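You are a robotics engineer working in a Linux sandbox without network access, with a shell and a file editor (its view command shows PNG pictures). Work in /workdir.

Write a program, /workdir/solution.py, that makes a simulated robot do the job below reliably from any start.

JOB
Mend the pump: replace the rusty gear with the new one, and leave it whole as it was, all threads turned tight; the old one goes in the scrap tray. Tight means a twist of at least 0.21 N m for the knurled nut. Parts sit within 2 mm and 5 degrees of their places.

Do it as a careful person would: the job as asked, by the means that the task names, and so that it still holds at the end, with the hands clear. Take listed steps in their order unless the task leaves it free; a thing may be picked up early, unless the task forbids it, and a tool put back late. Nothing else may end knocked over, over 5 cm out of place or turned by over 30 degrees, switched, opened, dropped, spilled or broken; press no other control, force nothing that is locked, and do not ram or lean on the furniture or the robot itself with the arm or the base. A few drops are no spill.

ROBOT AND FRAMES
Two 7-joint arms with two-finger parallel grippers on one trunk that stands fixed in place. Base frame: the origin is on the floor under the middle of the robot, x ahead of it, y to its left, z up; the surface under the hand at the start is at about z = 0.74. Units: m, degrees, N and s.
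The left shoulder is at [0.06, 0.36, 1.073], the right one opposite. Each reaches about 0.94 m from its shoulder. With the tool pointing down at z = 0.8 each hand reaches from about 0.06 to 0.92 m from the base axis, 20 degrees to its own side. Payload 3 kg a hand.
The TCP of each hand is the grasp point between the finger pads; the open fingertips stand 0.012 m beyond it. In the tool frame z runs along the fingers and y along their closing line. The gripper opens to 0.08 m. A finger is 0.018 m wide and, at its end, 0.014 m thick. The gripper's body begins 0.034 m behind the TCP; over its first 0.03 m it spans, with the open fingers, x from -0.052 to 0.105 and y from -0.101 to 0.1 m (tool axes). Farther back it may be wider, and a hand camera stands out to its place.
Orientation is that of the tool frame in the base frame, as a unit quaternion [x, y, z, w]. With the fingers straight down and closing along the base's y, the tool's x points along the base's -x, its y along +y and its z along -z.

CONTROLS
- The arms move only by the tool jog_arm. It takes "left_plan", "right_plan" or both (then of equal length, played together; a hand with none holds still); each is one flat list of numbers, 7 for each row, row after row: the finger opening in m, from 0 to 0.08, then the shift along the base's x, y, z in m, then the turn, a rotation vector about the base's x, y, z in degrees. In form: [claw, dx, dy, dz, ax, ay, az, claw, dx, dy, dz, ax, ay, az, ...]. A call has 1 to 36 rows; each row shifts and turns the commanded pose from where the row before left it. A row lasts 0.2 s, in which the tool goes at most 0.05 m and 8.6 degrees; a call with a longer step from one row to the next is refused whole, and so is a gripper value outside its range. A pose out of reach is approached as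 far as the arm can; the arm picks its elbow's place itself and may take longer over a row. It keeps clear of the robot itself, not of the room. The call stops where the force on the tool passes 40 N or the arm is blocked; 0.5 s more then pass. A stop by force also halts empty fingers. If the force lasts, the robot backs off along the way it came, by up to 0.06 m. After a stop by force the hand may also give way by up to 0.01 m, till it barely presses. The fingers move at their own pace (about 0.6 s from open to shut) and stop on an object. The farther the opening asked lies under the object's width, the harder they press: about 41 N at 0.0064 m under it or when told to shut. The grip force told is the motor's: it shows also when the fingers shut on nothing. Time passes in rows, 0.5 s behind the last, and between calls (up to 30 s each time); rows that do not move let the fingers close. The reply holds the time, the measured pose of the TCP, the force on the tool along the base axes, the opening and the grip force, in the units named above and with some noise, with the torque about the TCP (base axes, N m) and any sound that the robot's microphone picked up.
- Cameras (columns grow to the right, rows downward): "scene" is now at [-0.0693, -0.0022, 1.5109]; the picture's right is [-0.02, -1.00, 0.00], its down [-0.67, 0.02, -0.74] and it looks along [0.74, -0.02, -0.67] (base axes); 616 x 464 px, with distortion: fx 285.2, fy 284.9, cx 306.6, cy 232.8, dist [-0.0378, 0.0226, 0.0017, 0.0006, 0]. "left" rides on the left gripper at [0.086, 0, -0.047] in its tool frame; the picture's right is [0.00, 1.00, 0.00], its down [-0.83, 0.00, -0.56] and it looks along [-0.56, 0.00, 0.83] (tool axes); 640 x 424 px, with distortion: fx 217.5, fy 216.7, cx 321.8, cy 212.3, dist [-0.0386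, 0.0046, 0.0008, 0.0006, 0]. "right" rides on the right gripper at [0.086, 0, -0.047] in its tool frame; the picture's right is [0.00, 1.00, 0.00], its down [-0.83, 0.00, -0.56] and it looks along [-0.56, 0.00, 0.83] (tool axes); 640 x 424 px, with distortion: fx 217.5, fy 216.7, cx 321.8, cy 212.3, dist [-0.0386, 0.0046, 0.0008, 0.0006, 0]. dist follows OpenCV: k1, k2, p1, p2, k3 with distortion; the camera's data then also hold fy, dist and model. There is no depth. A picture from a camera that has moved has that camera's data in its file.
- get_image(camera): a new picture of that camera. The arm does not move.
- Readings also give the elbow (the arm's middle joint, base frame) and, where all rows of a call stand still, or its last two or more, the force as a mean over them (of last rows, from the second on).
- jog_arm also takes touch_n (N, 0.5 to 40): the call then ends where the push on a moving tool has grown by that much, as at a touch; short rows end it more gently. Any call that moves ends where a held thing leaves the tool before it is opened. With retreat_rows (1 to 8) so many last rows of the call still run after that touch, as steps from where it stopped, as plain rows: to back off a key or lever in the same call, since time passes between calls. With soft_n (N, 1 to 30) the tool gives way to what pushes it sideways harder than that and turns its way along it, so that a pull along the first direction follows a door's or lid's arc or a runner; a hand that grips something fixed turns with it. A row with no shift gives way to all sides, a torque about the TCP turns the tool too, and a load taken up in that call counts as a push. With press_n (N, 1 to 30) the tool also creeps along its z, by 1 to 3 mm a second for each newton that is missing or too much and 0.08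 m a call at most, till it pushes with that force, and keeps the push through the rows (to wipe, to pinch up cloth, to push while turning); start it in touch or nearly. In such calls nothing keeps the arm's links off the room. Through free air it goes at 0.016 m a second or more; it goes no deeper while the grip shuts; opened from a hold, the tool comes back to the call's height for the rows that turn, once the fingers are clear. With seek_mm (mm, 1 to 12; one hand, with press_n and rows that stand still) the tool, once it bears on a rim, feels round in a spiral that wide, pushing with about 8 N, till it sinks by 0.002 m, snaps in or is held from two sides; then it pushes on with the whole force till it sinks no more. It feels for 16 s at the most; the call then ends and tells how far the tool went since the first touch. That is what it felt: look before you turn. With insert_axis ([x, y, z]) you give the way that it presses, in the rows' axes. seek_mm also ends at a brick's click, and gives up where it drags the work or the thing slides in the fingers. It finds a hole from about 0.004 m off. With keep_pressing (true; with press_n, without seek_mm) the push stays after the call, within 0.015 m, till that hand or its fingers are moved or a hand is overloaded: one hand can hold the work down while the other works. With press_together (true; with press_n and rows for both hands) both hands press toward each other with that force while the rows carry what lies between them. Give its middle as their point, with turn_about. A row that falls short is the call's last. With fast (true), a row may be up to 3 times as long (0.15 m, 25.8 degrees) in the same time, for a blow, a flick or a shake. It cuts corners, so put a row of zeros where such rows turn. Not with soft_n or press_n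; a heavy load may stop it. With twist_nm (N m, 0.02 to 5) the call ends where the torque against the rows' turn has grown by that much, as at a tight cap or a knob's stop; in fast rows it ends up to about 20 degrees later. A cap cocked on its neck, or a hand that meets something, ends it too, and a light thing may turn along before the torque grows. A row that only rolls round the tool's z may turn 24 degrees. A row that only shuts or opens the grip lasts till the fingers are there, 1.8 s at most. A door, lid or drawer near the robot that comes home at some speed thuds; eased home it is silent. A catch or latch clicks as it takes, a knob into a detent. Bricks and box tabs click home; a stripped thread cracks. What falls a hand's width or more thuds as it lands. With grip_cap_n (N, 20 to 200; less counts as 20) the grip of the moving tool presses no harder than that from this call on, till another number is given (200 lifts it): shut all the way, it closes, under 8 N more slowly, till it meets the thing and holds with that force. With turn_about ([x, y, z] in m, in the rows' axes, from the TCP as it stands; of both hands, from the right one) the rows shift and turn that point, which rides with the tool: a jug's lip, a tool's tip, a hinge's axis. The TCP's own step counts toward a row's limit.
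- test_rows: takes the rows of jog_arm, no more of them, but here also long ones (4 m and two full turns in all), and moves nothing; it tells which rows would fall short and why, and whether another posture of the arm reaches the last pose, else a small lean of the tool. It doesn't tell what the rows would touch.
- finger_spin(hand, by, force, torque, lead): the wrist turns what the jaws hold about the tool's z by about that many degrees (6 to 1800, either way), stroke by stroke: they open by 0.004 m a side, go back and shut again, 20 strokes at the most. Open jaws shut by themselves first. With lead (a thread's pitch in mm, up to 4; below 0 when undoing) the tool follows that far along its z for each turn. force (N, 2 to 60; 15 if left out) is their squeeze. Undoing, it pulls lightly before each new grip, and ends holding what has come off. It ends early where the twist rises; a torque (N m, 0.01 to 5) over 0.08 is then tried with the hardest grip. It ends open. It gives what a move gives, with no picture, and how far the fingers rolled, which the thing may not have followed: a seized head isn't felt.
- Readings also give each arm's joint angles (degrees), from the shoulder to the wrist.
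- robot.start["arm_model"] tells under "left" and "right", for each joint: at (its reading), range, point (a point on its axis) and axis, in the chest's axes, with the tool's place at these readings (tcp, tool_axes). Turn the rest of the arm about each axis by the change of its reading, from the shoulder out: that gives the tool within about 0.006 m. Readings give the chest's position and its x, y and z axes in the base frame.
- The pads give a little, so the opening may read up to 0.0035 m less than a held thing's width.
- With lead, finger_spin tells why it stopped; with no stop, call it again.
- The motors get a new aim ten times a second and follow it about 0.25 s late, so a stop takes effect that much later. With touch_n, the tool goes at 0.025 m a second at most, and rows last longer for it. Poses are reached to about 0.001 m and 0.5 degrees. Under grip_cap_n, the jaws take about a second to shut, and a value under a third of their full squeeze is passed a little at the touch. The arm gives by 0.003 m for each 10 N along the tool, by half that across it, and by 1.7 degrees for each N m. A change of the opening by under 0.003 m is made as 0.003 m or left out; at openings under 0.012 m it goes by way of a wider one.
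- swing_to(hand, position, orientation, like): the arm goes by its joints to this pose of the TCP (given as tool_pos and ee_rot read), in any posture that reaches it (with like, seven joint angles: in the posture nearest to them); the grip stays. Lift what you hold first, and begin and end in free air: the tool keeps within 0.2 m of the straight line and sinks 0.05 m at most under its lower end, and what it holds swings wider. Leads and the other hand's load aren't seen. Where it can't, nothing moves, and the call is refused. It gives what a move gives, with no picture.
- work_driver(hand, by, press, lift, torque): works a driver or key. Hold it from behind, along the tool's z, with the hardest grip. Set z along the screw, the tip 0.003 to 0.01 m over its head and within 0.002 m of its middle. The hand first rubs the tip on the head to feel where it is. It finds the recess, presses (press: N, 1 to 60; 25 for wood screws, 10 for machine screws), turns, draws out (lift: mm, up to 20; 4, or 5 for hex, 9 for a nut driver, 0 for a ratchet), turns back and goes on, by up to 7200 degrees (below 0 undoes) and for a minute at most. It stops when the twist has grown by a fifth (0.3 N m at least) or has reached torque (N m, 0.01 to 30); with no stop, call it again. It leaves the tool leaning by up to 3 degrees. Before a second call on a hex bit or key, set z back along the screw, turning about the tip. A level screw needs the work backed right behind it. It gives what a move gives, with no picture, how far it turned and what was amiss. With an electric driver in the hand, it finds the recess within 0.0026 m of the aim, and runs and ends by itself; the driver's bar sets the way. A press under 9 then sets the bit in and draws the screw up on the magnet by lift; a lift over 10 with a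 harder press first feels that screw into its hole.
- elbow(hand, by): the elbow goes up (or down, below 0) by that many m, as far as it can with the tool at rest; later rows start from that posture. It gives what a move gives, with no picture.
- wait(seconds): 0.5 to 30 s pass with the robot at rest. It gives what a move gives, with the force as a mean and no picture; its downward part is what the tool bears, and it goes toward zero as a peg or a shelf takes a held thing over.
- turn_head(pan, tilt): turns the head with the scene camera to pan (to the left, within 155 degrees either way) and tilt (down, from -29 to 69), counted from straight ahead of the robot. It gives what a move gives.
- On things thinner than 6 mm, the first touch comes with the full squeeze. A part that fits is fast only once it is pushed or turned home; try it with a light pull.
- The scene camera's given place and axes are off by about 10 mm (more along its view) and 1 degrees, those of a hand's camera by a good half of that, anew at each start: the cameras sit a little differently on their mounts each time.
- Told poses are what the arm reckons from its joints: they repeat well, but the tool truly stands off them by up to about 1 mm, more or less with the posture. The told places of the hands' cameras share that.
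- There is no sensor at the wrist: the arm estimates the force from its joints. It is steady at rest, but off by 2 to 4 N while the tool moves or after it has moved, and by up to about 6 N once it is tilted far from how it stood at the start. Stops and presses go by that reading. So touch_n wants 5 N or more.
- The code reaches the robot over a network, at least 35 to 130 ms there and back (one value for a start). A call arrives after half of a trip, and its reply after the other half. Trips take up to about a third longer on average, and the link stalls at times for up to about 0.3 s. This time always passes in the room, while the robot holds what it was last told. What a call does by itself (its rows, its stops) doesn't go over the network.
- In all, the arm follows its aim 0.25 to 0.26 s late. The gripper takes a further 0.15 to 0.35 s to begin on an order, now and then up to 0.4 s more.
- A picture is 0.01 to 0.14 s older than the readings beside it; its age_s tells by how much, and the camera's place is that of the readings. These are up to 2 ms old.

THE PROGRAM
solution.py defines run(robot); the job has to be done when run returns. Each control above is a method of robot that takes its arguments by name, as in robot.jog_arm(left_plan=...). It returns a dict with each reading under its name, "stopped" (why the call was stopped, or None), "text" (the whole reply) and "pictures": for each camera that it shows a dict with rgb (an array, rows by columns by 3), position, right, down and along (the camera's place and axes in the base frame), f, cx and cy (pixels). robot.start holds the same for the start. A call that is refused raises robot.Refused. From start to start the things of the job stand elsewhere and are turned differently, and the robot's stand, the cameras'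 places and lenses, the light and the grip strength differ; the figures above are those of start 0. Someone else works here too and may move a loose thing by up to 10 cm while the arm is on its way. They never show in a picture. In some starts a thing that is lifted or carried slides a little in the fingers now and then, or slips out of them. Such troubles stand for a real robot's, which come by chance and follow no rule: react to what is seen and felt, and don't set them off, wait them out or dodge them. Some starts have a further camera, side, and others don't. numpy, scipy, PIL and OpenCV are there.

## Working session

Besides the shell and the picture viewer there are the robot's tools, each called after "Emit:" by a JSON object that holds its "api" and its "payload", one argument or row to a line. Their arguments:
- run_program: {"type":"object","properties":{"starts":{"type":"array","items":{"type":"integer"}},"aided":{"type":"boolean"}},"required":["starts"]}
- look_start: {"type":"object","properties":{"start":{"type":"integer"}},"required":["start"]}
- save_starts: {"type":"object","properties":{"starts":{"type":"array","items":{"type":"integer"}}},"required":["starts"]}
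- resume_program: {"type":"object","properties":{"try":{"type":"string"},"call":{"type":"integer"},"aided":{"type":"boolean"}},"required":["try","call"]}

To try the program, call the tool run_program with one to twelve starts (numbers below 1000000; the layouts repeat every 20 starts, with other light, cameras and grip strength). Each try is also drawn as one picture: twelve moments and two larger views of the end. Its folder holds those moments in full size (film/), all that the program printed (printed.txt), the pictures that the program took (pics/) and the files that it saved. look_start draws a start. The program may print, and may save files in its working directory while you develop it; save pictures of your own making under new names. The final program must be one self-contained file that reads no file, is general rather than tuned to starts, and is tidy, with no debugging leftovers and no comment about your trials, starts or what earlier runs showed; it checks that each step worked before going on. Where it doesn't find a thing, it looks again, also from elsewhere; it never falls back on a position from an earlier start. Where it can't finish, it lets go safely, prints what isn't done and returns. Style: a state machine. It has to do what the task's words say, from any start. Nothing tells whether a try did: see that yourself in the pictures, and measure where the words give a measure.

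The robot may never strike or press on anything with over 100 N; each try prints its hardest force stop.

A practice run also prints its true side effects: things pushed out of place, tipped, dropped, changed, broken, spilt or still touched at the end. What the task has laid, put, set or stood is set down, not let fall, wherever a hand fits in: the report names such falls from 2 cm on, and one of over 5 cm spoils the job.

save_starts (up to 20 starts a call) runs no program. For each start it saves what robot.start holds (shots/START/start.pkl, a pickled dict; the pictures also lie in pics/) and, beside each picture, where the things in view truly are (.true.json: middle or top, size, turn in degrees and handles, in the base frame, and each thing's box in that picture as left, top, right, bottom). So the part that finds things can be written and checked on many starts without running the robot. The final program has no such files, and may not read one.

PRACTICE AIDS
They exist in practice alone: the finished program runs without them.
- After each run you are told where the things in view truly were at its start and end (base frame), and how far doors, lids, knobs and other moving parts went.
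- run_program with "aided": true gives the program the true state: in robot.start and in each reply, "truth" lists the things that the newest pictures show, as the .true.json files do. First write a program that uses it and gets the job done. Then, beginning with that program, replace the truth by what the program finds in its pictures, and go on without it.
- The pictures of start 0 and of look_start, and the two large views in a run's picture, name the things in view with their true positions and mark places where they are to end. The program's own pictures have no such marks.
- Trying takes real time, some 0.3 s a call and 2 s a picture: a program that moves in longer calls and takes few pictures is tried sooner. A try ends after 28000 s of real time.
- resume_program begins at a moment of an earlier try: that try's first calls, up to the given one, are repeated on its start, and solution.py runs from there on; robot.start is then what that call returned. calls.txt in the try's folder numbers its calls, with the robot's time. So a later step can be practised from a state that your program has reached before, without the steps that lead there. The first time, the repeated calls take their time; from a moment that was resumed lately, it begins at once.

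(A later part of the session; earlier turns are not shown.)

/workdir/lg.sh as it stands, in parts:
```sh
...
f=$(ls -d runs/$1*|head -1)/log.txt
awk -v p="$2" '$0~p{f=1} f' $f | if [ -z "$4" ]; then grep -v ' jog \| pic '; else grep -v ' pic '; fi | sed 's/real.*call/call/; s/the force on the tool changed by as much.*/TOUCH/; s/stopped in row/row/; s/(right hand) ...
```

```bash
cd /workdir && cat src/h_worker.py dbg.py
```

```text
# ----------------------------------------------------------------------------
# The two hands at the bench: one works, the other waits aside
# ----------------------------------------------------------------------------

HIGH = TABLE_Z + 0.32       # a hand at this height passes over everything


class Worker:
    """Travels and looks. `hands` has the hand that is nearer to the pump first."""

    def __init__(self, robot):
        self.hands = [Hand(robot, name) for name in ("right", "left")]
        self.hand = self.hands[0]
        self.bench, self.measured = None, False

    def above(self, tool, obstacles=None, gap=None):
        """The lowest pose over this one at which the hand, with its load, has room to travel."""
        hand = self.hand
        obstacles = obstacles or self.bench.obstacles(hand.load)
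        gap = gap or (hand.claw if hand.load is None else hand.gap)

        def has_room(pose):
            load = [] if hand.load is None else [(hand.load.shape, pose @ hand.grip, 0)]
            return obstacles.leave_room(hand.parts(pose, gap) + load, MARGIN)

        if has_room(tool):
            return tool
        low, high = tool[2, 3], max(tool[2, 3], HIGH)
        while high - low > 2 * MM:
            z = (low + high) / 2
            low, high = (low, z) if has_room(level_with(tool, z)) else (z, high)
        return level_with(tool, high)

    def travel(self, target):
        """Takes the hand to a pose, over what is in the way. A load is carried low and slowly."""
        hand, obstacles = self.hand, self.bench.obstacles(self.hand.load)
        step = 0.03 if hand.load is None else 0.018
        if hand.load is None and hand.is_wound_up:
            self.stand_aside(hand)
        way = [hand.aim, *hand.way(hand.aim, target, step)]
        if hand.load is not None:
            way[1:-1] = [level_with(pose, obstacles.level) for pose in way[1:-1]]
        heights = np.array([self.above(pose, obstacles)[2, 3] for pose in way])
        rows = np.arange(len(way))
        heights = (heights - step * np.maximum(abs(rows - rows[:, None]) - 1, 0)).max(1)
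        way = [level_with(pose, z) for pose, z in zip(way, heights)]
        hand.go_along([*hand.way(hand.aim, way[0], step), *way, *hand.way(way[-1], target, step), target])

    def look(self):
        """A view from where the working hand is. It sets the hand right by the pump, if that shows."""
        hand, view = self.hand, self.hand.look()
        if hand.load is not None:
            hand.load.pose = view.tool @ hand.grip
        if self.measured:
            hand.correct(self.bench.error_in(view), [view])
        return view

    def stand_aside(self, hand):
        """Takes an empty hand up and out to its own side, and unwinds the arm there."""
        aside = at_height(hand.shoulder + (0.33, math.copysign(0.2, hand.shoulder[1]), 0), HIGH)
        start, tool = hand.aim, stance(aside, 0)
        if distance(start, tool) > 0.01:
            inward = 0.12 * (aside - start[:3, 3]) / distance(start, tool)
            hand.move(shift(z=0.08) @ start, raised_to(shift(*inward) @ start, HIGH), tool)
        if hand.is_wound_up or distance(hand.pose, tool) > 0.01:
            hand.unwind(tool)

    def take_over(self, hand):
        for other in self.hands:
            if other is not hand or other.is_wound_up:
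                self.stand_aside(other)
        self.hand = hand

    def look_at(self, point, count, lowest=0.09, without=None, earlier=()):
        """Views of a point from new sides; fewer, if there is no room for them."""
        self.hand.claw, views = OPEN, []
        for _ in range(count):
            tool = self.bench.viewpoint(self.hand, point, [*earlier, *views], lowest, without)
            if tool is not None:
                with suppress(OutOfReach):
                    self.travel(tool)
                views.append(self.look())
        return [view for view in views if view.sees(point[None])[0]]

    def study(self, point, lowest, without, earlier=()):
        """Two views of a point, by the other hand if the point is far from this one."""
        def span(hand):
            return norm((point - hand.shoulder)[:2])

        nearer = min(self.hands, key=span)
        if span(self.hand) > min(0.82, span(nearer) + 0.25):
            self.take_over(nearer)
        return self.look_at(point, 2, lowest, without, earlier)

    def first_views(self):
        """Views from where the hands stand, and then from high up all over the table."""
        views = [hand.look() for hand in self.hands]
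        for view in views:
            mount_by_pads(view)
            view.mount.grey = np.median(view.raw_hue, axis=(0, 1))
        yield from views
        for hand in self.hands:
            self.take_over(hand)
            for x, y, yaw in ((0.45, 0.3, 0), (0.55, 0.1, 0), (0.55, 0.4, 0), (0.6, 0.2, 90), (0.6, 0.2, -90)):
                hand.go(raised_to(hand.aim, HIGH), stance((x, math.copysign(y, hand.shoulder[1]), HIGH), yaw))
                yield hand.look()

    def measure(self):
        """Measures the pump, both cameras and the table. Returns the views that it took."""
        pumps, views, self.measured = {}, {}, False
        for hand in reversed(self.hands):
            self.take_over(hand)
            pump = self.bench.pump
            own_side = pump[:3, 3] + (0, math.copysign(0.14, hand.shoulder[1]), 0)
            wide = self.look_at(own_side, 1, HIGH - TABLE_Z - 0.02)
            close = self.look_at(pump[:3, 3] + 0.115 * UP, 3, 0.05)
            if len(close) == 3:
                pump = calibrate(close, pump)
            clarity = hand.mount.clarity * agreement(close, PUMP, pump) / USUAL
            if len(close) < 3 or clarity < 0.55:
                raise Trouble("the pump does not show from close by")
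            set_grey(close[0], pump)
            pumps[hand], views[hand], hand.mount.clarity = pump, wide + close, min(clarity, 1.0)
        self.bench, self.measured = Bench(pumps[self.hand]), True
        for hand in self.hands:
            hand.correct((self.bench.pump - pumps[hand])[:3, 3], views[hand])
        return sum(views.values(), [])

    def lookouts(self):
        """Points from over which the whole table can be searched."""
        middle = self.bench.pump[:3, 3]
        return [middle + (x, y, 0.02) for y in (-0.14, 0.14, -0.38, 0.38) for x in (-0.12, 0.12)]

    def follow_lead(self, thing, point):
        """Looks for a thing near a point, and once more if in doubt. Returns if found, and the views."""
        bench = self.bench
        views = self.study(point, 0.08, thing)
        pose, likeness = bench.identify(thing, views, point) if views else (None, 0)
        if HINT < likeness < SURE:
            point = carry(pose, thing.shape.middle)
            views += self.study(point, 0.08, thing, views)
            pose, likeness = bench.identify(thing, views, point)
        # Rust hardly stands out from the tray's red.
        found = likeness > DOUBTFUL or (likeness > HINT / 2 and thing is bench.rusty and bench.is_scrapped(pose))
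        if found:
            bench.note(thing, pose)
            for view in views:
                bench.table.add(view, bench.solids())
        return found, views

    def find(self, thing, leads):
        """Finds a thing by the leads, then by what shows near them, then all over the table."""
        bench, lookouts, visited = self.bench, self.lookouts(), []
        while (leads or lookouts) and len(visited) < 12:
            if leads:
                point = leads.pop(0)
                found, views = self.follow_lead(thing, point)
                if found:
                    return
                visited.append(point)
            else:
                point = lookouts.pop(0)
                views = self.study(point, 0.16, thing)
            if views:
                leads += [p for p in bench.leads(thing, views) if norm((p - point)[:2]) < 0.25][:2]
            leads = [p for p in leads if all(norm((p - q)[:2]) > 0.015 for q in visited)]
        raise Trouble(f"the {thing.name} is not to be found")

    def look_at_load(self):
        """Measures how the load sits in the fingers now. Returns the view, and whether it shows."""
        hand, thing = self.hand, self.hand.load
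        view = self.look()
        pose, likeness = self.bench.in_fingers(thing, view, hand.grip)
        if likeness > LIKELY:
            hand.grip, thing.pose = inverse(view.tool) @ pose, pose
        return view, likeness > LIKELY


# ======================= development only =======================
import time as _time, pickle as _pickle, traceback as _tb
np.set_printoptions(precision=1,suppress=True,linewidth=220)
_LOG=open('log.txt','w',buffering=1); _J=[None]; _T0=_time.time(); _TRUTH={}; _N=[0]; _print=print
def log(*a):
    t=max(h.readings['time'] for h in _J[0].hands) if _J[0] else 0
    _print(f'{t:6.1f}',*a,file=_LOG)
def print(*a):
    _print(*a); log('>>',*a)
def _p(T):
    return f'({T[0,3]*1e3:.1f},{T[1,3]*1e3:.1f},{T[2,3]*1e3:.1f}) tilt {tilt_of(T):.1f} yaw {bearing(T[:3,0]):.1f}'
def _t(h,T):
    return f'({T[0,3]*1e3:.1f},{T[1,3]*1e3:.1f},{T[2,3]*1e3:.1f}) yaw {h.yaw_of(T):.1f} lean {lean_of(T)}'
def _truth(thing):
    key={'cover':'pump cover','tray':'scrap tray','block':'gear block'}.get(thing.name,'knurled nut' if 'nut' in thing.name else thing.name)
    c=[t for t in _TRUTH.get('now',[]) if t['name']==key and 'centre' in t]
    if not c or thing.pose is None: return ''
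    t=min(c,key=lambda t:norm(np.array(t['centre'])-thing.middle))
    return f" | truth-est {(np.array(t['centre'])-thing.middle)*1e3} tilt {t['tilt']} yaw {t['yaw']}"
def _wrap(cls,name,after):
    f=getattr(cls,name)
    def g(self,*a,**k):
        t=_time.process_time(); r=f(self,*a,**k); after(self,r,_time.process_time()-t,*a,**k); return r
    setattr(cls,name,g)
def _state(name):
    f=getattr(Job,name)
    def g(self):
        _J[0]=self; log('==',name.upper(),self.part.name if self.part else '',self.goal.name if self.goal else '',f'real {_time.time()-_T0:.0f} cpu {_time.process_time():.0f} call {_N[0]}')
        return f(self)
    setattr(Job,name,g)
for _s in State:
    if _s is not State.END: _state(_s.name.lower())
_jog0=Hand.jog
def _jog(h,rows,**k):
    try: return _jog0(h,rows,**k)
    finally:
        snd=[x for x in h.readings['text'].split('\n') if 'sound' in x.lower() or 'heard' in x.lower()]; st=h.readings['stopped']
        log('   jog',h.name[0],len(rows),k or '',_t(h,h.pose),'gap',round(h.gap*1e3,1),'F',np.array(h.reading('contact_force')),'err',(h.pose-h.aim)[:3,3]*1e3,'q',*[round(a) for a in h.reading('joint angles')],'STOP '+st[:110] if st else '',*snd)
Hand.jog=_jog
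_wrap(Hand,'can_pass',lambda h,r,dt,*p:log('   can_pass',h.name,r,*[_t(h,T) for T in p]))
_SC=[]
for _c in (Box,Gear,Nut,Flange): _wrap(_c,'likeness',lambda s,r,dt,views,pose,bl:_SC.append(f'{r:.2f}@{tilt_of(pose):.0f}'))
def _sc():
    s=' '.join(sorted(_SC)[::-1][:3] if len(_SC)>3 else _SC); _SC.clear(); return s
def _ident(b,r,dt,th,views,pt):
    old=th.pose; th.pose=r[0]; _META.setdefault('identify',[]).append((th.name,[v.n for v in views],pt,old))
    log('  identify',th.name,f'{r[1]:.2f}','near',pt*1e3,_p(th.pose) if r[1] else '',_sc(),f'{dt:.1f}s',_truth(th), f'seat-miss {(th.pose-th.seat)[:3,3]*1e3}' if r[1] and th.seat is not None and th.on_pump else ''); th.pose=old
_wrap(Bench,'identify',_ident)
_wrap(Bench,'confirm',lambda b,r,dt,th,v:log('  confirm',th.name,r,_p(th.pose),_sc(),_truth(th)))
_wrap(Bench,'read_teeth',lambda b,r,dt,*a:log('  teeth',bearing(b.drive[:3,0])))
_wrap(Bench,'error_in',lambda b,r,dt,v:r.any() and log('   anchor',r*1e3))
_wrap(Bench,'leads',lambda b,r,dt,th,v:log('  leads',th.name,*[p[:2]*1e3 for p in r[:6]],f'{dt:.1f}s'))
_wrap(Worker,'measure',lambda w,r,dt:log('  pump',_p(w.bench.pump),*[(h.name,(h.mount.pose-h.mount.told)[:3,3]*1e3,h.offset*1e3,h.mount.grey*100,round(h.mount.clarity,2)) for h in w.hands]))
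_lal=Worker.look_at_load
def _look_at_load(self):
    g=self.hand.grip
    try: return _lal(self)
    finally:
        n=self.hand.grip; log('  load',self.hand.load.name,'grip change',(n-g)[:3,3]*1e3,rotation_vector(n@inverse(g)),_p(self.hand.load.pose),_sc(),_truth(self.hand.load), 'target-miss',(self.hand.load.pose-self.target)[:3,3]*1e3)
Worker.look_at_load=_look_at_load
class _R:
    def __init__(s,r): s._r=r; s.start=r.start; s.Refused=r.Refused
    def __getattr__(s,n):
        def f(**k):
            _N[0]+=1; r=getattr(s._r,n)(**k)
            if 'truth' in r: _TRUTH['now']=r['truth']
            if n=='get_image': log('   pic',_N[0],k['camera'])
            if n=='test_rows' and 'fall short' in r['text']: log('   ',r['text'][:200].replace('\n',' '))
            return r
        return f
def _look(h,v,dt):
    v.n=_N[0]
    _META[_N[0]]=dict(told=v.tool,gap=v.gap,mount=v.mount.pose,mtold=v.mount.told,grey=v.mount.grey,clarity=v.mount.clarity,hand=h.name,grip=h.grip,
        things={t.name:t.pose for t in _J[0].bench.things} if _J[0].bench else None,pump=_J[0].bench.pump if _J[0].bench else None)
    _META[_N[0]]['truth']=_TRUTH.get('now'); _META[_N[0]]['load']=h.load and h.load.name
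    _pickle.dump(_META,open('meta.pkl','wb'))
_META={}; _wrap(Hand,'look',_look)
DROP=0.0
_rng=np.random.default_rng(); _ga=Hand.go_along; _INCARRY=[0]; _DROPS=[0]
def _go_along(h,path):
    if _INCARRY[0] and h.load is not None and _DROPS[0]<7 and _rng.random()<DROP:
        _DROPS[0]+=1; k=_rng.integers(2,max(3,len(path)-3)); path=path[:k+4]; rows=h.rows(path); h.aim=path[-1]
        for r in rows[k:]: r[0]=min(OPEN,h.gap+0.008)
        log('DROP',h.load.name,_p(path[k]@h.grip)); h.jog(rows); h.jog([[0.0]+[0]*6]); raise Trouble('dropped for a test')
    return _ga(h,path)
Hand.go_along=_go_along
_carry=Job.carry
def _c(self):
    _INCARRY[0]=1
    try: return _carry(self)
    finally: _INCARRY[0]=0
Job.carry=_c
def run(robot):
    try: Job(_R(robot)).run()
    except Exception: log(_tb.format_exc()); raise
_wrap(Hand,'unwind',lambda h,r,dt,t:log('  unwind',h.name,_t(h,h.pose),h.reading('joint angles'),h.readings['stopped']))
_wrap(Job,'wind',lambda j,r,dt,*a,**k:log('  wound',r,'est z',round(j.part.pose[2,3]*1e3+16,1),'grip',j.hand.reading('gripper_force'),_truth(j.part)))
MOST_TROUBLES=5
```

```bash
cd /workdir && cat src/i_job.py
```

```text
# ----------------------------------------------------------------------------
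# The job, as a state machine
# ----------------------------------------------------------------------------

MOST_TROUBLES, MOST_ERRANDS = 14, 32
SNUG, FIRM = 0.25, 0.5      # twists (N m) that end the running down and the tightening of a nut
# How a part is moved aside, try after try: along the tool's x and y (mm), and a gear's turn.
NUDGES = ((0, 0, 0), (0, 0, 0), (0.8, 0, 0), (-0.8, 0, 0), (0, 0, 5), (0, 0, -5),
          (0, 0.7, 0), (0, -0.7, 0), (1.6, 0, 0), (-1.6, 0, 0))


class State(Enum):
    FIND_PUMP = auto()
    SURVEY = auto()
    CHOOSE = auto()
    LOCATE = auto()
    PLAN = auto()
    DRAG = auto()
    GRASP = auto()
    UNSCREW = auto()
    LIFT = auto()
    CARRY = auto()
    LOWER = auto()
    SCREW = auto()
    TIGHTEN = auto()
    RELEASE = auto()
    RECOVER = auto()
    PUT_DOWN = auto()
    CLEAR = auto()
    END = auto()


class Goal(Enum):
    SEAT = "its seat"
    TRAY = "the tray"
    TABLE = "the table"


class Job(Worker):
    """Each state is the method of its name, which returns the next state.

    An errand takes one part to one goal: CHOOSE, LOCATE, PLAN, GRASP, (UNSCREW,) LIFT, CARRY,
    LOWER, (SCREW, TIGHTEN,) RELEASE, LOCATE. Trouble in any state leads to RECOVER.
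    """

    def __init__(self, robot):
        super().__init__(robot)
        self.refusal = robot.Refused
        self.surveyed = False
        self.troubles = self.errands = self.misses = 0
        self.seen = set()               # the things that were found since anything was touched
        self.part = self.goal = self.grasp_used = self.target = None
        self.points, self.tilt = [], 0  # where and how the part may be set down
        self.giving_up_load = False

    def run(self):
        state = State.FIND_PUMP
        while state is not State.END:
            try:
                state = getattr(self, state.name.lower())()
            except (Trouble, ValueError, self.refusal) as trouble:
                print(f"Trouble in {state.name}: {trouble}")
                self.troubles += 1
                if state is State.CLEAR:
                    state = State.END
                else:
                    state = State.CLEAR if self.troubles > MOST_TROUBLES + 2 else State.RECOVER
        self.report()

    def report(self):
        if not self.surveyed:
            print("Not done: the pump could not be measured, and nothing was touched.")
            return
        undone = [part.name for part in self.bench.parts if not self.bench.is_done(part)]
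        if undone:
            print("Not done: not in place, or not tight:", ", ".join(undone))
        else:
            print("Done: the new gear is in, the pump is whole and tight, the rusty gear is in the tray.")

    # Getting to know the bench

    def find_pump(self):
        for view in self.first_views():
            pump = spot_pump(view)
            if pump is not None:
                self.hands.sort(key=lambda hand: norm(pump[:3, 3] - hand.shoulder) + 0.04 * (hand.name == "left"))
                self.bench = Bench(pump)
                set_grey(view, pump)
                self.bench.table.add(view, self.bench.solids())
                return State.SURVEY
        return State.CLEAR

    def survey(self):
        views, bench = self.measure(), self.bench
        for view in views:
            bench.table.add(view, bench.solids())
        for thing in (bench.tray, bench.block):
            for point in bench.leads(thing, views)[:3]:
                pose, likeness = bench.identify(thing, nearest_views(views, point), point)
                if likeness > LIKELY:
                    bench.note(thing, pose)
                    break
        bench.table = TableMap(bench.pump[:3, 3])
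        for view in views:
            bench.table.add(view, bench.solids())
        self.find(bench.new, bench.leads(bench.new, views)[:3])
        self.surveyed = True
        return State.CHOOSE

    def choose(self):
        """Takes the first part that isn't where it belongs, or what has to come off before it."""
        bench = self.bench
        undone = [part for part in bench.parts if not bench.is_done(part)]
        if not undone or self.errands >= MOST_ERRANDS:
            return State.CLEAR
        part = undone[0]
        covered = part not in bench.nuts and (part is not bench.rusty or bench.is_in_the_way(part))
        later = bench.parts[bench.parts.index(part) + 1:] if covered else []
        over = [other for other in later if bench.is_in_the_way(other)]
        if over:
            self.part, self.goal = over[-1], Goal.TABLE
        else:
            self.part, self.goal = part, Goal.TRAY if part is bench.rusty else Goal.SEAT
        return State.LOCATE if self.unseen() else State.PLAN

    def unseen(self):
        """What the errand needs and has not been seen since anything was touched."""
        needed = [self.part, self.bench.tray] if self.goal is Goal.TRAY else [self.part]
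        return [thing for thing in needed if thing not in self.seen]

    def locate(self):
        for thing in self.unseen():
            self.find(thing, [] if thing.pose is None else [thing.middle])
            self.seen.add(thing)
        return State.CHOOSE

    # Planning an errand

    def choices(self, grip):
        """The sets of poses that the part may be taken to with a grip, the best set first."""
        part = self.part
        if self.goal is Goal.SEAT:
            return [part.alike(part.entry)] if part.may_enter(grip) else []
        poses = [pose for pose in part.set_poses(self.tilt, grip)
                 if norm(lean_of(pose @ inverse(grip))) < MOST_LEAN]
        return ([shift(*point) @ pose for pose in poses] for point in self.points)

    def landing(self, hand, tool, grip, obstacles):
        """The pose to take the part to from a tool pose, or None."""
        part, parking = self.part, self.goal is Goal.TABLE

        def drawback(pose):
            if parking and self.tilt:
                # A part that is left lying points the way from which it is best set upright.
                return abs(wrapped(bearing(pose[:3, 2]) - self.hands[0].mid_yaw(pose[:3, 3])))
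            yaw = hand.yaw_of(pose @ inverse(grip))
            screwing = self.goal is Goal.SEAT and part in self.bench.nuts
            return -yaw if screwing else abs(yaw - hand.yaw_of(tool))

        for poses in self.choices(grip):
            for pose in sorted(poses, key=drawback):
                if hand.fits(pose @ inverse(grip), self.grasp_used.opening, obstacles):
                    if not parking or self.bench.are_free(carry(pose, part.shape.skin), obstacles).all():
                        return pose
        return None

    def stages(self, obstacles):
        """The goal, and then ways to bring the part into a better position on the table."""
        bench, part = self.bench, self.part
        tilt_now = tilt_of(part.pose)
        tilts = sorted(tilt for tilt in part.rests + part.steps if tilt < tilt_now + 15)
        if self.goal is Goal.SEAT:
            yield Goal.SEAT, [], 0
        if self.goal is Goal.TRAY:
            yield from ((Goal.TRAY, bench.in_tray(), tilt) for tilt in tilts)
        points = [] if self.goal is Goal.TABLE else bench.parking(part, self.hands)
        points = points or bench.parking(part, self.hands[:1])
        for tilt in tilts:
            if tilt:
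                points = sorted(points, key=lambda point: -min(obstacles.room_at(point[None])[0], 0.12))
            if tilt > tilt_now - 10:
                points = [point for point in points if norm((point - part.middle)[:2]) > 0.05]
            yield Goal.TABLE, points, tilt

    def plan(self):
        """Finds a hand and a grasp that take the part to its goal, or a stage nearer to it."""
        part = self.part
        before, after, grasps = self.bench.obstacles(), self.bench.obstacles(part), {}
        for hand in self.hands:
            def cost(grasp):
                return grasp.drawback + abs(hand.yaw_of(part.pose @ grasp.tool) - hand.yaw_of(hand.aim)) / 20

            grasps[hand] = [grasp for grasp in sorted(part.grasps(), key=cost)
                            if hand.fits(part.pose @ grasp.tool, grasp.opening, before)]
        self.errands += 1
        for self.goal, self.points, self.tilt in list(self.stages(after)):
            for hand in self.hands:
                for self.grasp_used in grasps[hand]:
                    if self.will_do(hand, after):
                        print(f"The {hand.name} hand takes the {part.name} to {self.goal.value}.")
                        return State.GRASP
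        return State.DRAG

    def will_do(self, hand, obstacles):
        pick = self.part.pose @ self.grasp_used.tool
        landing = self.landing(hand, pick, inverse(self.grasp_used.tool), obstacles)
        if landing is None:
            return False
        self.take_over(hand)
        return hand.can_pass(pick, landing @ self.grasp_used.tool)

    def drag(self):
        """Draws a part that cannot be taken as it lies toward free table, under the fingertips."""
        hand, tool, way = self.bench.drag_for(self.part, self.hands)
        print(f"The {hand.name} hand draws the {self.part.name} clear.")
        self.grasp_used = Grasp(inverse(self.part.pose) @ tool, width=0, slack=0, drawback=0)
        self.take_over(hand)
        self.travel(self.above(tool))
        self.seen.clear()
        hand.set_fingers(0.0)
        if hand.move(shift(z=-6 * MM) @ tool, step=0.003, touch_n=6):
            raise Trouble(f"the fingertips do not meet the {self.part.name}")
        hand.move(hand.aim, hand.aim, shift(*way) @ hand.aim, step=0.003, press_n=15)
        hand.aim = hand.pose
        self.part.pose = shift(*way) @ self.part.pose
        return State.RELEASE

    # Taking, carrying and putting

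    def grasp(self):
        hand, part, grasp = self.hand, self.part, self.grasp_used
        hand.claw = grasp.opening
        self.travel(self.above(part.pose @ grasp.tool))
        self.seen.clear()
        if not self.bench.confirm(part, self.look()):
            print(f"The {part.name} is no longer where it was.")
            self.errands -= 0.5
            return State.LOCATE
        if part in self.bench.nuts and part.on_pump:
            part.pose = part.upright_on_stud()
        tool = part.pose @ grasp.tool
        hand.go(raised_to(tool, hand.aim[2, 3]))
        if not hand.move(tool, step=0.004, touch_n=8) and distance(hand.pose, tool) > 2.5 * MM:
            raise Trouble(f"the fingers met something on the way to the {part.name}")
        hand.go(tool)
        hand.settle()
        self.close_on_part()
        if part in self.bench.nuts and part.on_pump:
            return State.SCREW if self.goal is Goal.SEAT and not part.jammed else State.UNSCREW
        miss = (inverse(hand.pose) @ tool)[:3, 3]
        hand.load, hand.grip = part, shift(x=miss[0], z=miss[2]) @ inverse(grasp.tool)
        return State.LIFT

    def close_on_part(self):
        self.hand.set_fingers(self.grasp_used.width - 0.5 * MM, 0.0)
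        if not -4.5 * MM < self.hand.gap - self.grasp_used.width < 2.5 * MM:
            raise Trouble(f"the fingers shut to {self.hand.gap / MM:.1f} mm on the {self.part.name}")

    def check_hold(self):
        if self.hand.gap < self.grasp_used.width - 6 * MM:
            raise Trouble(f"the {self.part.name} slipped out of the fingers")

    def lift(self):
        self.misses = 0
        self.hand.go(self.above(self.hand.aim), step=0.008)
        self.check_hold()
        return State.CARRY

    def tool_at_goal(self):
        """The tool pose in which the load gets to its goal, a little aside after a miss."""
        hand = self.hand
        self.target = self.landing(hand, hand.aim, hand.grip, self.bench.obstacles(self.part))
        if self.target is None:
            raise Trouble(f"the {self.part.name} cannot be put in {self.goal.value} as it is held")
        x, y, spin = NUDGES[self.misses]
        tool = self.target @ turn(z=spin * (self.part is self.bench.new)) @ inverse(hand.grip)
        return level_with(tool @ shift(x * MM, y * MM), tool[2, 3])

    def carry(self):
        bench = self.bench
        over_rim = shift(z=0.026 if self.goal is Goal.TRAY else 0)
        self.travel(self.above(over_rim @ self.above(self.tool_at_goal())))
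        self.check_hold()
        view, shows = self.look_at_load()
        if not shows:
            raise Trouble(f"the {self.part.name} does not show in the fingers")
        if self.goal is Goal.SEAT and self.part is bench.new:
            bench.read_teeth(view, [(GEAR, bench.new.pose)])
        if self.goal is Goal.TRAY and not bench.confirm(bench.tray, view):
            raise Trouble("the tray is no longer where it was")
        return State.LOWER

    def lower(self):
        """Lowers the load till it touches, and looks whether it is then where it should be."""
        hand, part = self.hand, self.part
        tool = self.tool_at_goal()
        self.travel(self.above(tool))
        if self.goal is Goal.SEAT:
            hand.settle()
        hand.move(shift(z=-2 * MM) @ tool, step=0.002, touch_n=6)
        for _ in range(3):
            if self.goal is Goal.SEAT and 1.2 * MM < (hand.pose - tool)[2, 3] < part.lead_in:
                hand.move(level_with(hand.aim, tool[2, 3] - 2 * MM), step=0.002, touch_n=10)
        self.check_hold()
        self.look_at_load()
        height = (part.pose - self.target)[2, 3]
        if self.goal is not Goal.SEAT:
            if height > 4 * MM:
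                raise Trouble(f"the {part.name} met something above {self.goal.value}")
            return State.RELEASE
        if part in self.bench.nuts and part.matches(part.pose, self.target):
            part.pose = self.target
            return State.SCREW
        if part not in self.bench.nuts and part.on_pump and height < 5 * MM:
            return State.RELEASE
        self.misses += 1
        print(f"The {part.name} stops {height / MM:.1f} mm above its place.")
        if self.misses == len(NUDGES):
            raise Trouble(f"the {part.name} does not go in")
        hand.go(self.above(hand.aim), step=0.008)
        return State.LOWER

    def release(self):
        hand = self.hand
        hand.let_go(self.grasp_used.opening)
        self.giving_up_load = False
        hand.go(self.above(hand.aim, gap=OPEN), step=0.015)
        hand.claw = OPEN
        return State.LOCATE

    # The nuts

    def nut_grip(self, yaw):
        """The tool pose on the nut's head at a yaw."""
        return stance(self.part.pose[:3, 3] + self.grasp_used.tool[2, 3] * UP, yaw)

    def stroke_ends(self):
        """The least and the greatest yaw at which the fingers have room to open round the nut."""
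        hand, obstacles = self.hand, self.bench.obstacles(self.part)
        head = self.part.seat[:3, 3] + self.grasp_used.tool[2, 3] * UP
        yaws = [yaw for yaw in hand.yaws(head, 5)
                if obstacles.leave_room(hand.parts(stance(head, yaw), self.grasp_used.opening))]
        if len(yaws) < 20:
            raise Trouble(f"there is no room to turn the {self.part.name}")
        return yaws[0], yaws[-1]

    def wind(self, yaw, swing, **stops):
        """Turns the gripped nut round its stud till the tool has a yaw, going along with the thread.

        Returns whether it got there without a stop.
        """
        hand, nut = self.hand, self.part
        start, stud = hand.yaw_of(hand.aim), shift(*nut.seat[:3, 3])

        def screwed(pose, by):
            rise = max(by / 360 * PITCH, min((nut.seat - nut.pose)[2, 3], 0))
            return stud @ shift(z=rise) @ turn(z=by) @ inverse(stud) @ pose

        shares = [*eased(abs(yaw - start) / swing), 1]
        free = hand.follow([screwed(hand.aim, share * (yaw - start)) for share in shares], **stops)
        nut.pose = screwed(nut.pose, hand.yaw_of(hand.aim) - start)
        return free

    def regrip(self, yaw):
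        """Takes the nut anew at a yaw; the open fingers go back above the drive shaft."""
        hand, over = self.hand, shift(z=14 * MM)
        hand.let_go(self.grasp_used.opening)
        hand.go(over @ self.nut_grip(hand.yaw_of(hand.aim)), over @ self.nut_grip(yaw), self.nut_grip(yaw),
                step=0.015, swing=22)
        hand.settle()
        self.close_on_part()

    def comes_off(self):
        """Pulls lightly at the gripped nut."""
        hand = self.hand
        start = hand.aim
        hand.move(shift(z=7 * MM) @ start, step=0.0015, touch_n=8)
        if hand.pose[2, 3] > start[2, 3] + 3.5 * MM:
            return True
        hand.move(start)
        return False

    def unscrew(self):
        hand, nut = self.hand, self.part
        least, greatest = self.stroke_ends()
        nut.tight = False
        for _ in range(14):
            if not self.wind(greatest, swing=22):
                raise Trouble(f"the {nut.name} does not turn")
            if (nut.pose - nut.entry)[2, 3] > -1.5 * PITCH and self.comes_off():
                hand.load, hand.grip = nut, inverse(self.grasp_used.tool)
                nut.jammed = False
                return State.LIFT
            nut.pose = shift(z=min((nut.entry - nut.pose)[2, 3], 0)) @ nut.pose
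            self.regrip(least)
        raise Trouble(f"the {nut.name} does not come off")

    def screw(self):
        """Runs the nut down, slowly over the first and the last turns, till it is snug."""
        nut = self.part
        least, greatest = self.stroke_ends()
        nut.pose, early_stops = nut.upright_on_stud(), 0
        for _ in range(14):
            if self.hand.load is None and (nut.pose - nut.seat)[2, 3] > 1.7 * PITCH:
                stopped = not self.wind(least, swing=22, twist_nm=FIRM)
            else:
                stopped = not self.wind(least, swing=7, twist_nm=SNUG)
            self.regrip(greatest)
            if stopped and (nut.pose - nut.seat)[2, 3] < 1.5 * PITCH:
                return State.TIGHTEN
            early_stops += stopped
            if early_stops > 3:
                break
        nut.jammed = True
        raise Trouble(f"the {nut.name} does not run down")

    def tighten(self):
        """Turns the nut firmly against its seat, till twice running it hardly gives from a new grip."""
        greatest, held = self.stroke_ends()[1], 0
        for _ in range(8):
            self.wind(greatest - 60, swing=2, twist_nm=FIRM)
            self.regrip(greatest)
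            held = 0 if self.wind(greatest - 20, swing=2, twist_nm=SNUG) else held + 1
            if held == 2:
                self.part.tight = True
                return State.RELEASE
            self.regrip(greatest)
        raise Trouble(f"the {self.part.name} does not get tight")

    # When things go wrong, and at the end

    def recover(self):
        hand, bench = self.hand, self.bench
        self.seen.clear()
        hand.aim = hand.pose
        if hand.load is not None:
            self.part.pose = hand.pose @ hand.grip
            if hand.gap < self.grasp_used.width - 6 * MM:
                hand.load, below = None, bench.levels_at(self.part.middle, self.part)[0]
                self.part.pose = level_with(self.part.pose, min(below[2], self.part.pose[2, 3]))
            elif self.giving_up_load or self.troubles >= MOST_TROUBLES:
                return State.PUT_DOWN
            else:
                self.giving_up_load, points = True, bench.parking(self.part, {hand, self.hands[0]})
                self.goal, self.points, self.tilt = Goal.TABLE, points[1:], 0
                return State.LIFT
        if self.troubles >= MOST_TROUBLES:
            return State.CLEAR
        if not self.surveyed:
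            return State.FIND_PUMP
        return State.RELEASE if hand.claw < OPEN else State.CHOOSE

    def put_down(self):
        """Sets the load on a free spot by touch alone, or where it is if the hand cannot leave."""
        hand = self.hand
        try:
            for point in self.bench.parking(self.part, [hand])[:1]:
                self.travel(self.above(shift(*at_height(point - self.part.middle, 0)) @ hand.aim))
        except Trouble as trouble:
            print(f"Trouble in PUT_DOWN: {trouble}")
        hand.move(placed(hand.aim, at_height(hand.aim[:3, 3], self.bench.table.z)), step=0.003, touch_n=6)
        self.part.pose = hand.pose @ hand.grip
        return State.RELEASE

    def clear(self):
        if self.hand.claw == 0:
            self.hand.set_fingers(self.grasp_used.opening)
        self.take_over(None)
        return State.END


def run(robot):
    Job(robot).run()
```

```bash
cd /workdir && ls runs | tail -12; for d in runs/027*; do echo $d; grep -c . $d/log.txt; done; grep 'wound\|== \(SCREW\|TIGHTEN\)' runs/027_start2/log.txt | cut -c1-150 | tail -42
```

```text
021_start9
022_start6
023_start14
024_start14
025_start14
026_start14
027_start13
027_start14
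027_start18
027_start19
027_start2
027_start6
runs/027_start13
490
runs/027_start14
805
runs/027_start18
861
runs/027_start19
607
runs/027_start2
794
runs/027_start6
1013
 133.1   wound True est z 835.0 grip 38.8  | truth-est [ 0.2 -0.7  0.3] tilt 0 yaw -86.0
 148.8   wound True est z 836.0 grip 38.8  | truth-est [ 0.2 -0.7  0.2] tilt 0 yaw -138.0
 169.2   wound True est z 837.1 grip 38.4  | truth-est [ 0.2 -0.7  0.1] tilt 0 yaw 170.0
 184.6   wound True est z 838.2 grip 39.4  | truth-est [ 0.2 -0.7  0.1] tilt 0 yaw 118.0
 205.5   wound True est z 839.3 grip 38.5  | truth-est [ 0.2 -0.7 -0. ] tilt 0 yaw 66.0
 223.2   wound True est z 840.3 grip 39.2  | truth-est [ 0.2 -0.7  0.9] tilt 0 yaw 13.0
 274.6   wound True est z 833.3 grip 38.8  | truth-est [-0.3 -0.7 -0.1] tilt 0 yaw 8.0
 290.4   wound True est z 834.4 grip 38.6  | truth-est [-0.3 -0.7 -0.1] tilt 0 yaw -43.0
 303.5   wound True est z 835.5 grip 39.3  | truth-est [-0.3 -0.7 -0.2] tilt 0 yaw -95.0
 319.2   wound True est z 836.5 grip 39.2  | truth-est [-0.3 -0.7 -0.3] tilt 0 yaw -147.0
 336.9   wound True est z 837.6 grip 39.3  | truth-est [-0.3 -0.7 -0.3] tilt 0 yaw 160.0
 349.6   wound True est z 838.7 grip 39.4  | truth-est [-0.3 -0.7 -0.4] tilt 0 yaw 108.0
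 365.2   wound True est z 839.7 grip 39.6  | truth-est [-0.3 -0.7 -0.5] tilt 0 yaw 57.0
 380.4   wound True est z 840.8 grip 38.8  | truth-est [-0.3 -0.7 -0.6] tilt 0 yaw 4.0
 877.7 == SCREW far nut SEAT real 767 cpu 66 call 373
 892.7   wound True est z 839.1 grip 39.4  | truth-est [-0.3 -0.7  0.1] tilt 0 yaw 40.0
 908.6   wound True est z 838.1 grip 38.8  | truth-est [-0.3 -0.7  0.2] tilt 0 yaw 92.0
 921.0   wound True est z 837.0 grip 38.5  | truth-est [-0.3 -0.7  0.3] tilt 0 yaw 144.0
 934.8   wound True est z 835.9 grip 39.8  | truth-est [-0.3 -0.7  0.3] tilt 0 yaw -164.0
 950.3   wound True est z 834.8 grip 38.4  | truth-est [-0.3 -0.7  0.4] tilt 0 yaw -113.0
 968.6   wound True est z 833.8 grip 38.5  | truth-est [-0.3 -0.7 -0.5] tilt 0 yaw -61.0
 992.3   wound True est z 832.7 grip 38.9  | truth-est [-0.3 -0.7 -0.5] tilt 0 yaw -9.0
1010.3   wound False est z 832.7 grip 39.0  | truth-est [-0.3 -0.7 -0.4] tilt 0 yaw -24.0
1016.0 == TIGHTEN far nut SEAT real 881 cpu 66 call 420
1020.3   wound False est z 832.6 grip 39.4  | truth-est [-0.3 -0.7 -0.4] tilt 0 yaw -38.0
1026.6   wound False est z 832.6 grip 38.9  | truth-est [-0.3 -0.7 -0.4] tilt 0 yaw -38.0
1033.1   wound False est z 832.6 grip 38.9  | truth-est [-0.3 -0.7 -0.4] tilt 0 yaw -40.0
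1042.7   wound False est z 832.6 grip 39.3  | truth-est [-0.3 -0.7 -0.3] tilt 0 yaw -41.0
1091.2 == SCREW shaft-side nut SEAT real 953 cpu 70 call 468
1104.9   wound True est z 839.1 grip 38.8  | truth-est [ 0.2 -0.7  0.1] tilt 0 yaw 155.0
1119.3   wound True est z 838.0 grip 38.9  | truth-est [ 0.2 -0.7  0.2] tilt 0 yaw -153.0
1131.9   wound True est z 837.0 grip 38.8  | truth-est [ 0.2 -0.7  0.3] tilt 0 yaw -101.0
1152.7   wound True est z 835.9 grip 38.8  | truth-est [ 0.2 -0.7  0.4] tilt 0 yaw -49.0
1166.4   wound True est z 834.8 grip 39.1  | truth-est [ 0.2 -0.7  0.4] tilt 0 yaw 3.0
1183.8   wound True est z 833.8 grip 38.8  | truth-est [ 0.2 -0.7 -0.5] tilt 0 yaw 55.0
1206.0   wound True est z 832.7 grip 39.6  | truth-est [ 0.2 -0.7 -0.4] tilt 0 yaw 108.0
1219.4   wound False est z 832.7 grip 38.8  | truth-est [ 0.2 -0.7 -0.4] tilt 0 yaw 100.0
1227.2 == TIGHTEN shaft-side nut SEAT real 1062 cpu 70 call 513
1231.9   wound False est z 832.6 grip 38.8  | truth-est [ 0.2 -0.7 -0.3] tilt 0 yaw 80.0
1242.0   wound False est z 832.6 grip 38.9  | truth-est [ 0.2 -0.7 -0.3] tilt 0 yaw 80.0
1251.7   wound False est z 832.6 grip 39.1  | truth-est [ 0.2 -0.7 -0.3] tilt 0 yaw 80.0
1261.2   wound False est z 832.6 grip 38.8  | truth-est [ 0.2 -0.7 -0.3] tilt 0 yaw 80.0
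```

```bash
cd /workdir && for s in 18 6 14; do echo "--- $s"; cat runs/027_start$s/printed.txt | cut -c1-140 | grep -v "^The .* hand takes" | head -30; done; echo; grep '>>\|== \(LOWER\|SCREW\)\|load ' runs/027_start18/log.txt | cut -c1-230 | sed 's/real.*call/call/' | tail -32
```

```text
--- 18
The cover stops 33.9 mm above its place.
The cover stops 33.6 mm above its place.
The cover stops 34.4 mm above its place.
The far nut stops 2.1 mm above its place.
The far nut stops 2.6 mm above its place.
The far nut stops 3.1 mm above its place.
Done: the new gear is in, the pump is whole and tight, the rusty gear is in the tray.
--- 6
Trouble in CARRY: the right hand does not get where it is sent
Trouble in CARRY: the right hand stopped in row 14 (right hand): the held thing left the tool; the commanded pose is now the measured one
Trouble in CARRY: the right hand stopped in row 15 (right hand): the held thing left the tool; the commanded pose is now the measured one
Trouble in LOWER: the shaft-side nut cannot be put in the table as it is held
Trouble in CARRY: the shaft-side nut cannot be put in the table as it is held
Done: the new gear is in, the pump is whole and tight, the rusty gear is in the tray.
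--- 14
The new gear is no longer where it was.
Done: the new gear is in, the pump is whole and tight, the rusty gear is in the tray.

 782.9   load cover grip change [-0. -0.  0.] [0. 0. 0.] (630.6,-151.2,851.6) tilt 0.1 yaw 90.4 0.61@1 0.58@0 0.55@1  | truth-est [-0.6  1.2  0.1] tilt 0 yaw -90.0 target-miss [ 0.3 -0.3 49.5]
 782.9 == LOWER cover SEAT call 349
 790.2   load cover grip change [0. 0. 0.] [ 0.  0. -0.] (630.2,-151.4,836.0) tilt 0.2 yaw 90.5 0.58@0 0.56@1 0.55@1  | truth-est [-0.2  1.4  0.6] tilt 1 yaw -90.0 target-miss [-0.1 -0.4 33.9]
 790.2 >> The cover stops 33.9 mm above its place.
 793.0 == LOWER cover SEAT call 355
 801.0   load cover grip change [-1.6  0.   0.4] [ 0.  -1.5  0.5] (630.7,-149.4,835.7) tilt 1.1 yaw 89.5 0.53@1 0.40@1 0.39@0  | truth-est [0.3 0.6 0.9] tilt 1 yaw -90.0 target-miss [ 0.4  1.6 33.6]
 801.0 >> The cover stops 33.6 mm above its place.
 803.8 == LOWER cover SEAT call 363
 811.8   load cover grip change [0. 0. 0.] [-0. -0. -0.] (630.8,-151.4,836.5) tilt 0.3 yaw 90.0 0.64@0 0.61@0 0.61@0  | truth-est [0.2 0.4 1.1] tilt 0 yaw -90.0 target-miss [ 0.5 -0.4 34.4]
 811.8 >> The cover stops 34.4 mm above its place.
 814.4 == LOWER cover SEAT call 371
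 824.1   load cover grip change [-0.  0.  0.] [-0. -0.  0.] (630.6,-150.3,802.5) tilt 0.3 yaw 90.0 0.63@0 0.63@0 0.57@0  | truth-est [-0.6  0.4  1.1] tilt 0 yaw -90.0 target-miss [0.4 0.6 0.4]
 848.6 >> The right hand takes the far nut to its seat.
 873.2   load far nut grip change [-0.  0.  0.] [ 0. -0.  0.] (632.1,-210.2,841.3) tilt 0.4 yaw -14.9 0.84@0 0.84@0 0.84@0  | truth-est [-1.   0.2 -0. ] tilt 0 yaw 161.0 target-miss [ 1.8 -1.3 17.2]
 873.2 == LOWER far nut SEAT call 400
 879.0   load far nut grip change [-0. -0.  0.] [ 0. -0. -0.] (630.5,-208.4,826.2) tilt 0.4 yaw -14.9 0.78@0 0.78@0 0.78@0  | truth-est [-0.4  0.4 -2. ] tilt 0 yaw 160.0 target-miss [0.2 0.6 2.1]
 879.0 >> The far nut stops 2.1 mm above its place.
 881.3 == LOWER far nut SEAT call 405
 889.2   load far nut grip change [0. 0. 0.] [0. 0. 0.] (630.2,-208.5,826.7) tilt 0.0 yaw -14.9 0.77@0 0.77@0 0.77@0  | truth-est [-0.2  0.5 -2.5] tilt 0 yaw 159.0 target-miss [-0.1  0.4  2.6]
 889.2 >> The far nut stops 2.6 mm above its place.
 891.4 == LOWER far nut SEAT call 413
 899.2   load far nut grip change [-0.  0.  0.] [ 0.  0. -0.] (630.7,-208.2,827.1) tilt 0.1 yaw -15.0 0.73@0 0.73@0 0.73@0  | truth-est [-0.7  0.2 -2.9] tilt 0 yaw 159.0 target-miss [0.4 0.7 3.1]
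 899.2 >> The far nut stops 3.1 mm above its place.
 901.3 == LOWER far nut SEAT call 421
 907.2   load far nut grip change [-0.2  0.1  4.4] [-0.  -0.9  0.1] (630.1,-209.0,824.2) tilt 0.6 yaw -15.0 0.71@1 0.70@1 0.70@1  | truth-est [-0.1  0.8  0.1] tilt 0 yaw 156.0 target-miss [-0.2 -0.   0.1]
 907.2 == SCREW far nut SEAT call 426
1089.5 >> The right hand takes the shaft-side nut to its seat.
1108.8   load shaft-side nut grip change [ 0.  0. -0.] [-0. -0.  0.] (629.7,-92.4,840.4) tilt 0.4 yaw -29.7 0.86@0 0.85@0 0.85@0  | truth-est [-0.7  0.5 -0.2] tilt 1 yaw 146.0 target-miss [-0.5  0.6 16.3]
1108.8 == LOWER shaft-side nut SEAT call 517
1114.8   load shaft-side nut grip change [0. 0. 0.] [-0.  0. -0.] (630.8,-92.2,824.2) tilt 0.4 yaw -29.7 0.79@1 0.78@1 0.78@1  | truth-est [-0.7  0.3  0. ] tilt 0 yaw 146.0 target-miss [0.5 0.8 0.1]
1114.8 == SCREW shaft-side nut SEAT call 521
1286.2 >> Done: the new gear is in, the pump is whole and tight, the rusty gear is in the tray.
```

```bash
cd /workdir && cat t_plan.py dev.py; cat runs/027_start13/printed.txt; cat runs/027_start19/printed.txt
```

```text
from dev import *
np.set_printoptions(precision=1,suppress=True,linewidth=190)
class Fake:
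    Refused=KeyError
    def __init__(s,n): s.start=start_of(n)
    def get_image(s,camera): return {'pictures':{camera:s.start['pictures'][camera]}}
    def test_rows(s,**k): return {'text':'ok'}
def job_of(r,n):
    J=Job(Fake(0)); M=run_meta(r); ks=sorted(M)
    b=run_bench(run_view(r,n,M))
    for k in ks[:14]:
        if M[k]['pump'] is not None: b.table.add(run_view(r,k,M),run_bench(run_view(r,k,M)).solids())
    J.bench=b; J.hands.sort(key=lambda h:norm(b.pump[:3,3]-h.shoulder)+0.04*(h.name=='left')); J.take_over=lambda h:setattr(J,'hand',h)
    J.surveyed=True
    return J,M
def chain(J,part,goal,most=7):
    out=[]
    for _ in range(most):
        J.part,J.goal=part,goal; t=time.time(); s=J.plan()
        if s is State.DRAG:
            try: h,tool,way=J.bench.drag_for(part,J.hands)
            except Trouble as e: out.append('STUCK'); break
            part.pose=shift(*way)@part.pose; out.append(f'drag{way*1e3}'); continue
        g=inverse(J.grasp_used.tool); L=J.landing(J.hand,part.pose@J.grasp_used.tool,g,J.bench.obstacles(part)); part.pose=L
        if tilt_of(L)>100 and tilt_of(L)<120 and part in J.bench.nuts: part.pose=part.lying(at_height(part.middle,J.bench.table.z),bearing(L[:3,2]),73)
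        out.append(f'{J.hand.name[0]}:{J.goal.name}{J.tilt}({time.time()-t:.0f}s)')
        if J.goal is goal: break
    else: out.append('LOOP')
    return out
if __name__=='__main__':
    import builtins; P=builtins.print
    import dev; dev.print=lambda *a:None
    rng=np.random.default_rng(int(sys.argv[2]))
    r=sys.argv[1]; M=run_meta(r)
    # a moment with all parked and the rusty gear in the tray
    n=[k for k in M if M[k]['load']=='new gear'][0]; n=max(k for k in M if k<n)
    J,M=job_of(r,n); b=J.bench; P(n,b.pump[:3,3]*1e3,[b.is_in_the_way(p) for p in b.parts])
    for part,tilts in ((b.nuts[0],(73,180,90)),(b.new,(43,90,127,180)),(b.rusty,(90,127,180))):
        keep=part.pose
        for tilt in tilts:
            for _ in range(3):
                while True:
                    pose=part.lying(b.pump[:3,3]+[rng.uniform(-.2,.12),rng.uniform(-.25,.25),0],rng.uniform(0,360),tilt)
                    if b.obstacles(part).room_at(carry(pose,part.shape.skin)).min()>0.002: break
                part.pose=pose; at=(part.middle-b.pump[:3,3])[:2]*1e3
                P(part.name,tilt,at,*chain(J,part,Goal.TRAY if part is b.rusty else Goal.SEAT),flush=True)
        part.pose=keep
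# development helpers (not part of the solution)
import json,glob,pickle,os,sys,time
_ns={}
for _f in sorted(glob.glob('/workdir/src/*.py')):
    exec(compile(open(_f).read(),_f,'exec'),globals())
class _S:
    def support(self):
        """For each point, 0 to 1: whether an edge has its crest there."""
        slope = self.profile(np.array([-2.0, -0.7, 0.0, 0.7, 2.0]))
        crest = slope[:, 1:4].max(1)
        share = crest / np.maximum(slope.max(1), 1e-6)
        return crest * crest / (crest * crest + 1) * share ** 2

Trace.support=_S.support
def load_pic(png):
    d=json.load(open(png[:-4]+'.json')); d['rgb']=cv2.imread(png)[:,:,::-1].copy(); return d
def tool_of(r,h):
    T=shift(*r[h+'_tool_pos']); T[:3,:3]=Rotation.from_quat(r[h+'_ee_rot']).as_matrix(); return T
def start_of(n): return pickle.load(open(f'/workdir/shots/{n}/start.pkl','rb'))
def told(n,h):
    s=start_of(n); return inverse(tool_of(s,h))@camera_pose(s['pictures'][h])
def overlay(view,items,scale=3,pad=25,crop=True,rot=True):
    im=cv2.resize(np.clip(view.rgb[:,:,::-1],0,255).astype(np.uint8),None,fx=scale,fy=scale,interpolation=cv2.INTER_CUBIC)
    allp=[]
    for shape,pose,*bl in items:
        t=Trace(view,shape,pose,bl[0] if bl else ()); s=t.support()
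        for p,v in zip(t.pixels,s):
            q=((p+0.5)*scale-0.5)
            cv2.circle(im,(int(round(q[0]*8)),int(round(q[1]*8))),8,(0,int(255*min(1,2*v)),255 if v<0.5 else 0) if v<0.5 else (255,0,255),-1,cv2.LINE_AA,3)
        allp.append(t.pixels)
    allp=np.concatenate(allp) if allp else np.zeros((0,2))
    if crop and len(allp):
        a=np.maximum(allp.min(0)-pad,0).astype(int)*scale;b=(allp.max(0)+pad).astype(int)*scale
        im=im[a[1]:b[1],a[0]:b[0]]
    return cv2.rotate(im,cv2.ROTATE_180) if rot else im
def run_dir(r): return sorted(glob.glob(f'/workdir/runs/{r}*'))[0]
def run_meta(r):
    """Looks by their picture's number."""
    m=pickle.load(open(run_dir(r)+'/meta.pkl','rb'))
    if True:
        nums=sorted(int(os.path.basename(f).split('_')[0]) for f in glob.glob(run_dir(r)+'/pics/*.png'))
        nums=[n for n in nums if n>2]
        ids=m.pop('identify',[]); to=dict(zip(sorted(m),nums))
        IDS[r]=[(a,[to[n] for n in ns],p,o) for a,ns,p,o in ids]
        m=dict(zip(nums,[m[k] for k in sorted(m)]))
    return m
IDS={}
def run_view(r,n,meta=None):
    m=(meta or run_meta(r))[n]; mt=Mount(m['mtold']); mt.pose=m['mount']; mt.grey=m['grey']; mt.clarity=m.get('clarity',1)
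    v=View(load_pic(f"{run_dir(r)}/pics/{n:03d}_{m['hand']}.png"),mt,m['told'][:3,3]+m.get('offset',0),m['gap']); v.meta=m; return v
def run_bench(v):
    b=Bench(v.meta['pump'])
    for t in b.things: t.pose=v.meta['things'][t.name]
    return b
The right hand takes the shaft-side nut to the table.
The right hand takes the far nut to the table.
The right hand takes the cover to the table.
The right hand takes the wear plate to the table.
The left hand takes the rusty gear to the tray.
The right hand takes the new gear to its seat.
Trouble in CARRY: the right hand stopped in row 11 (right hand): the held thing left the tool; the commanded pose is now the measured one
Trouble in DRAG: no hand can take or draw the new gear as it lies
Trouble in DRAG: no hand can take or draw the new gear as it lies
Trouble in DRAG: no hand can take or draw the new gear as it lies
Trouble in DRAG: no hand can take or draw the new gear as it lies
Not done: not in place, or not tight: new gear, wear plate, cover, far nut, shaft-side nut
The right hand takes the shaft-side nut to the table.
The right hand takes the far nut to the table.
Trouble in LOWER: the far nut met something above the table
The right hand takes the cover to the table.
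The right hand takes the wear plate to the table.
The right hand takes the rusty gear to the tray.
The right hand takes the new gear to the table.
The right hand takes the new gear to its seat.
The new gear stops 20.6 mm above its place.
The new gear stops 20.6 mm above its place.
The new gear stops 19.9 mm above its place.
The new gear stops 20.8 mm above its place.
The new gear stops 18.0 mm above its place.
The new gear stops 16.9 mm above its place.
The right hand draws the new gear clear.
Trouble in DRAG: the right hand stopped in row 13 (right hand): the force on the tool passed its limit at 42 N (the readings are from after the stop); the commanded pose is now the measured one
Trouble in DRAG: no hand can take or draw the new gear as it lies
Trouble in DRAG: no hand can take or draw the new gear as it lies
Trouble in DRAG: no hand can take or draw the new gear as it lies
Not done: not in place, or not tight: new gear, wear plate, cover, far nut, shaft-side nut
```

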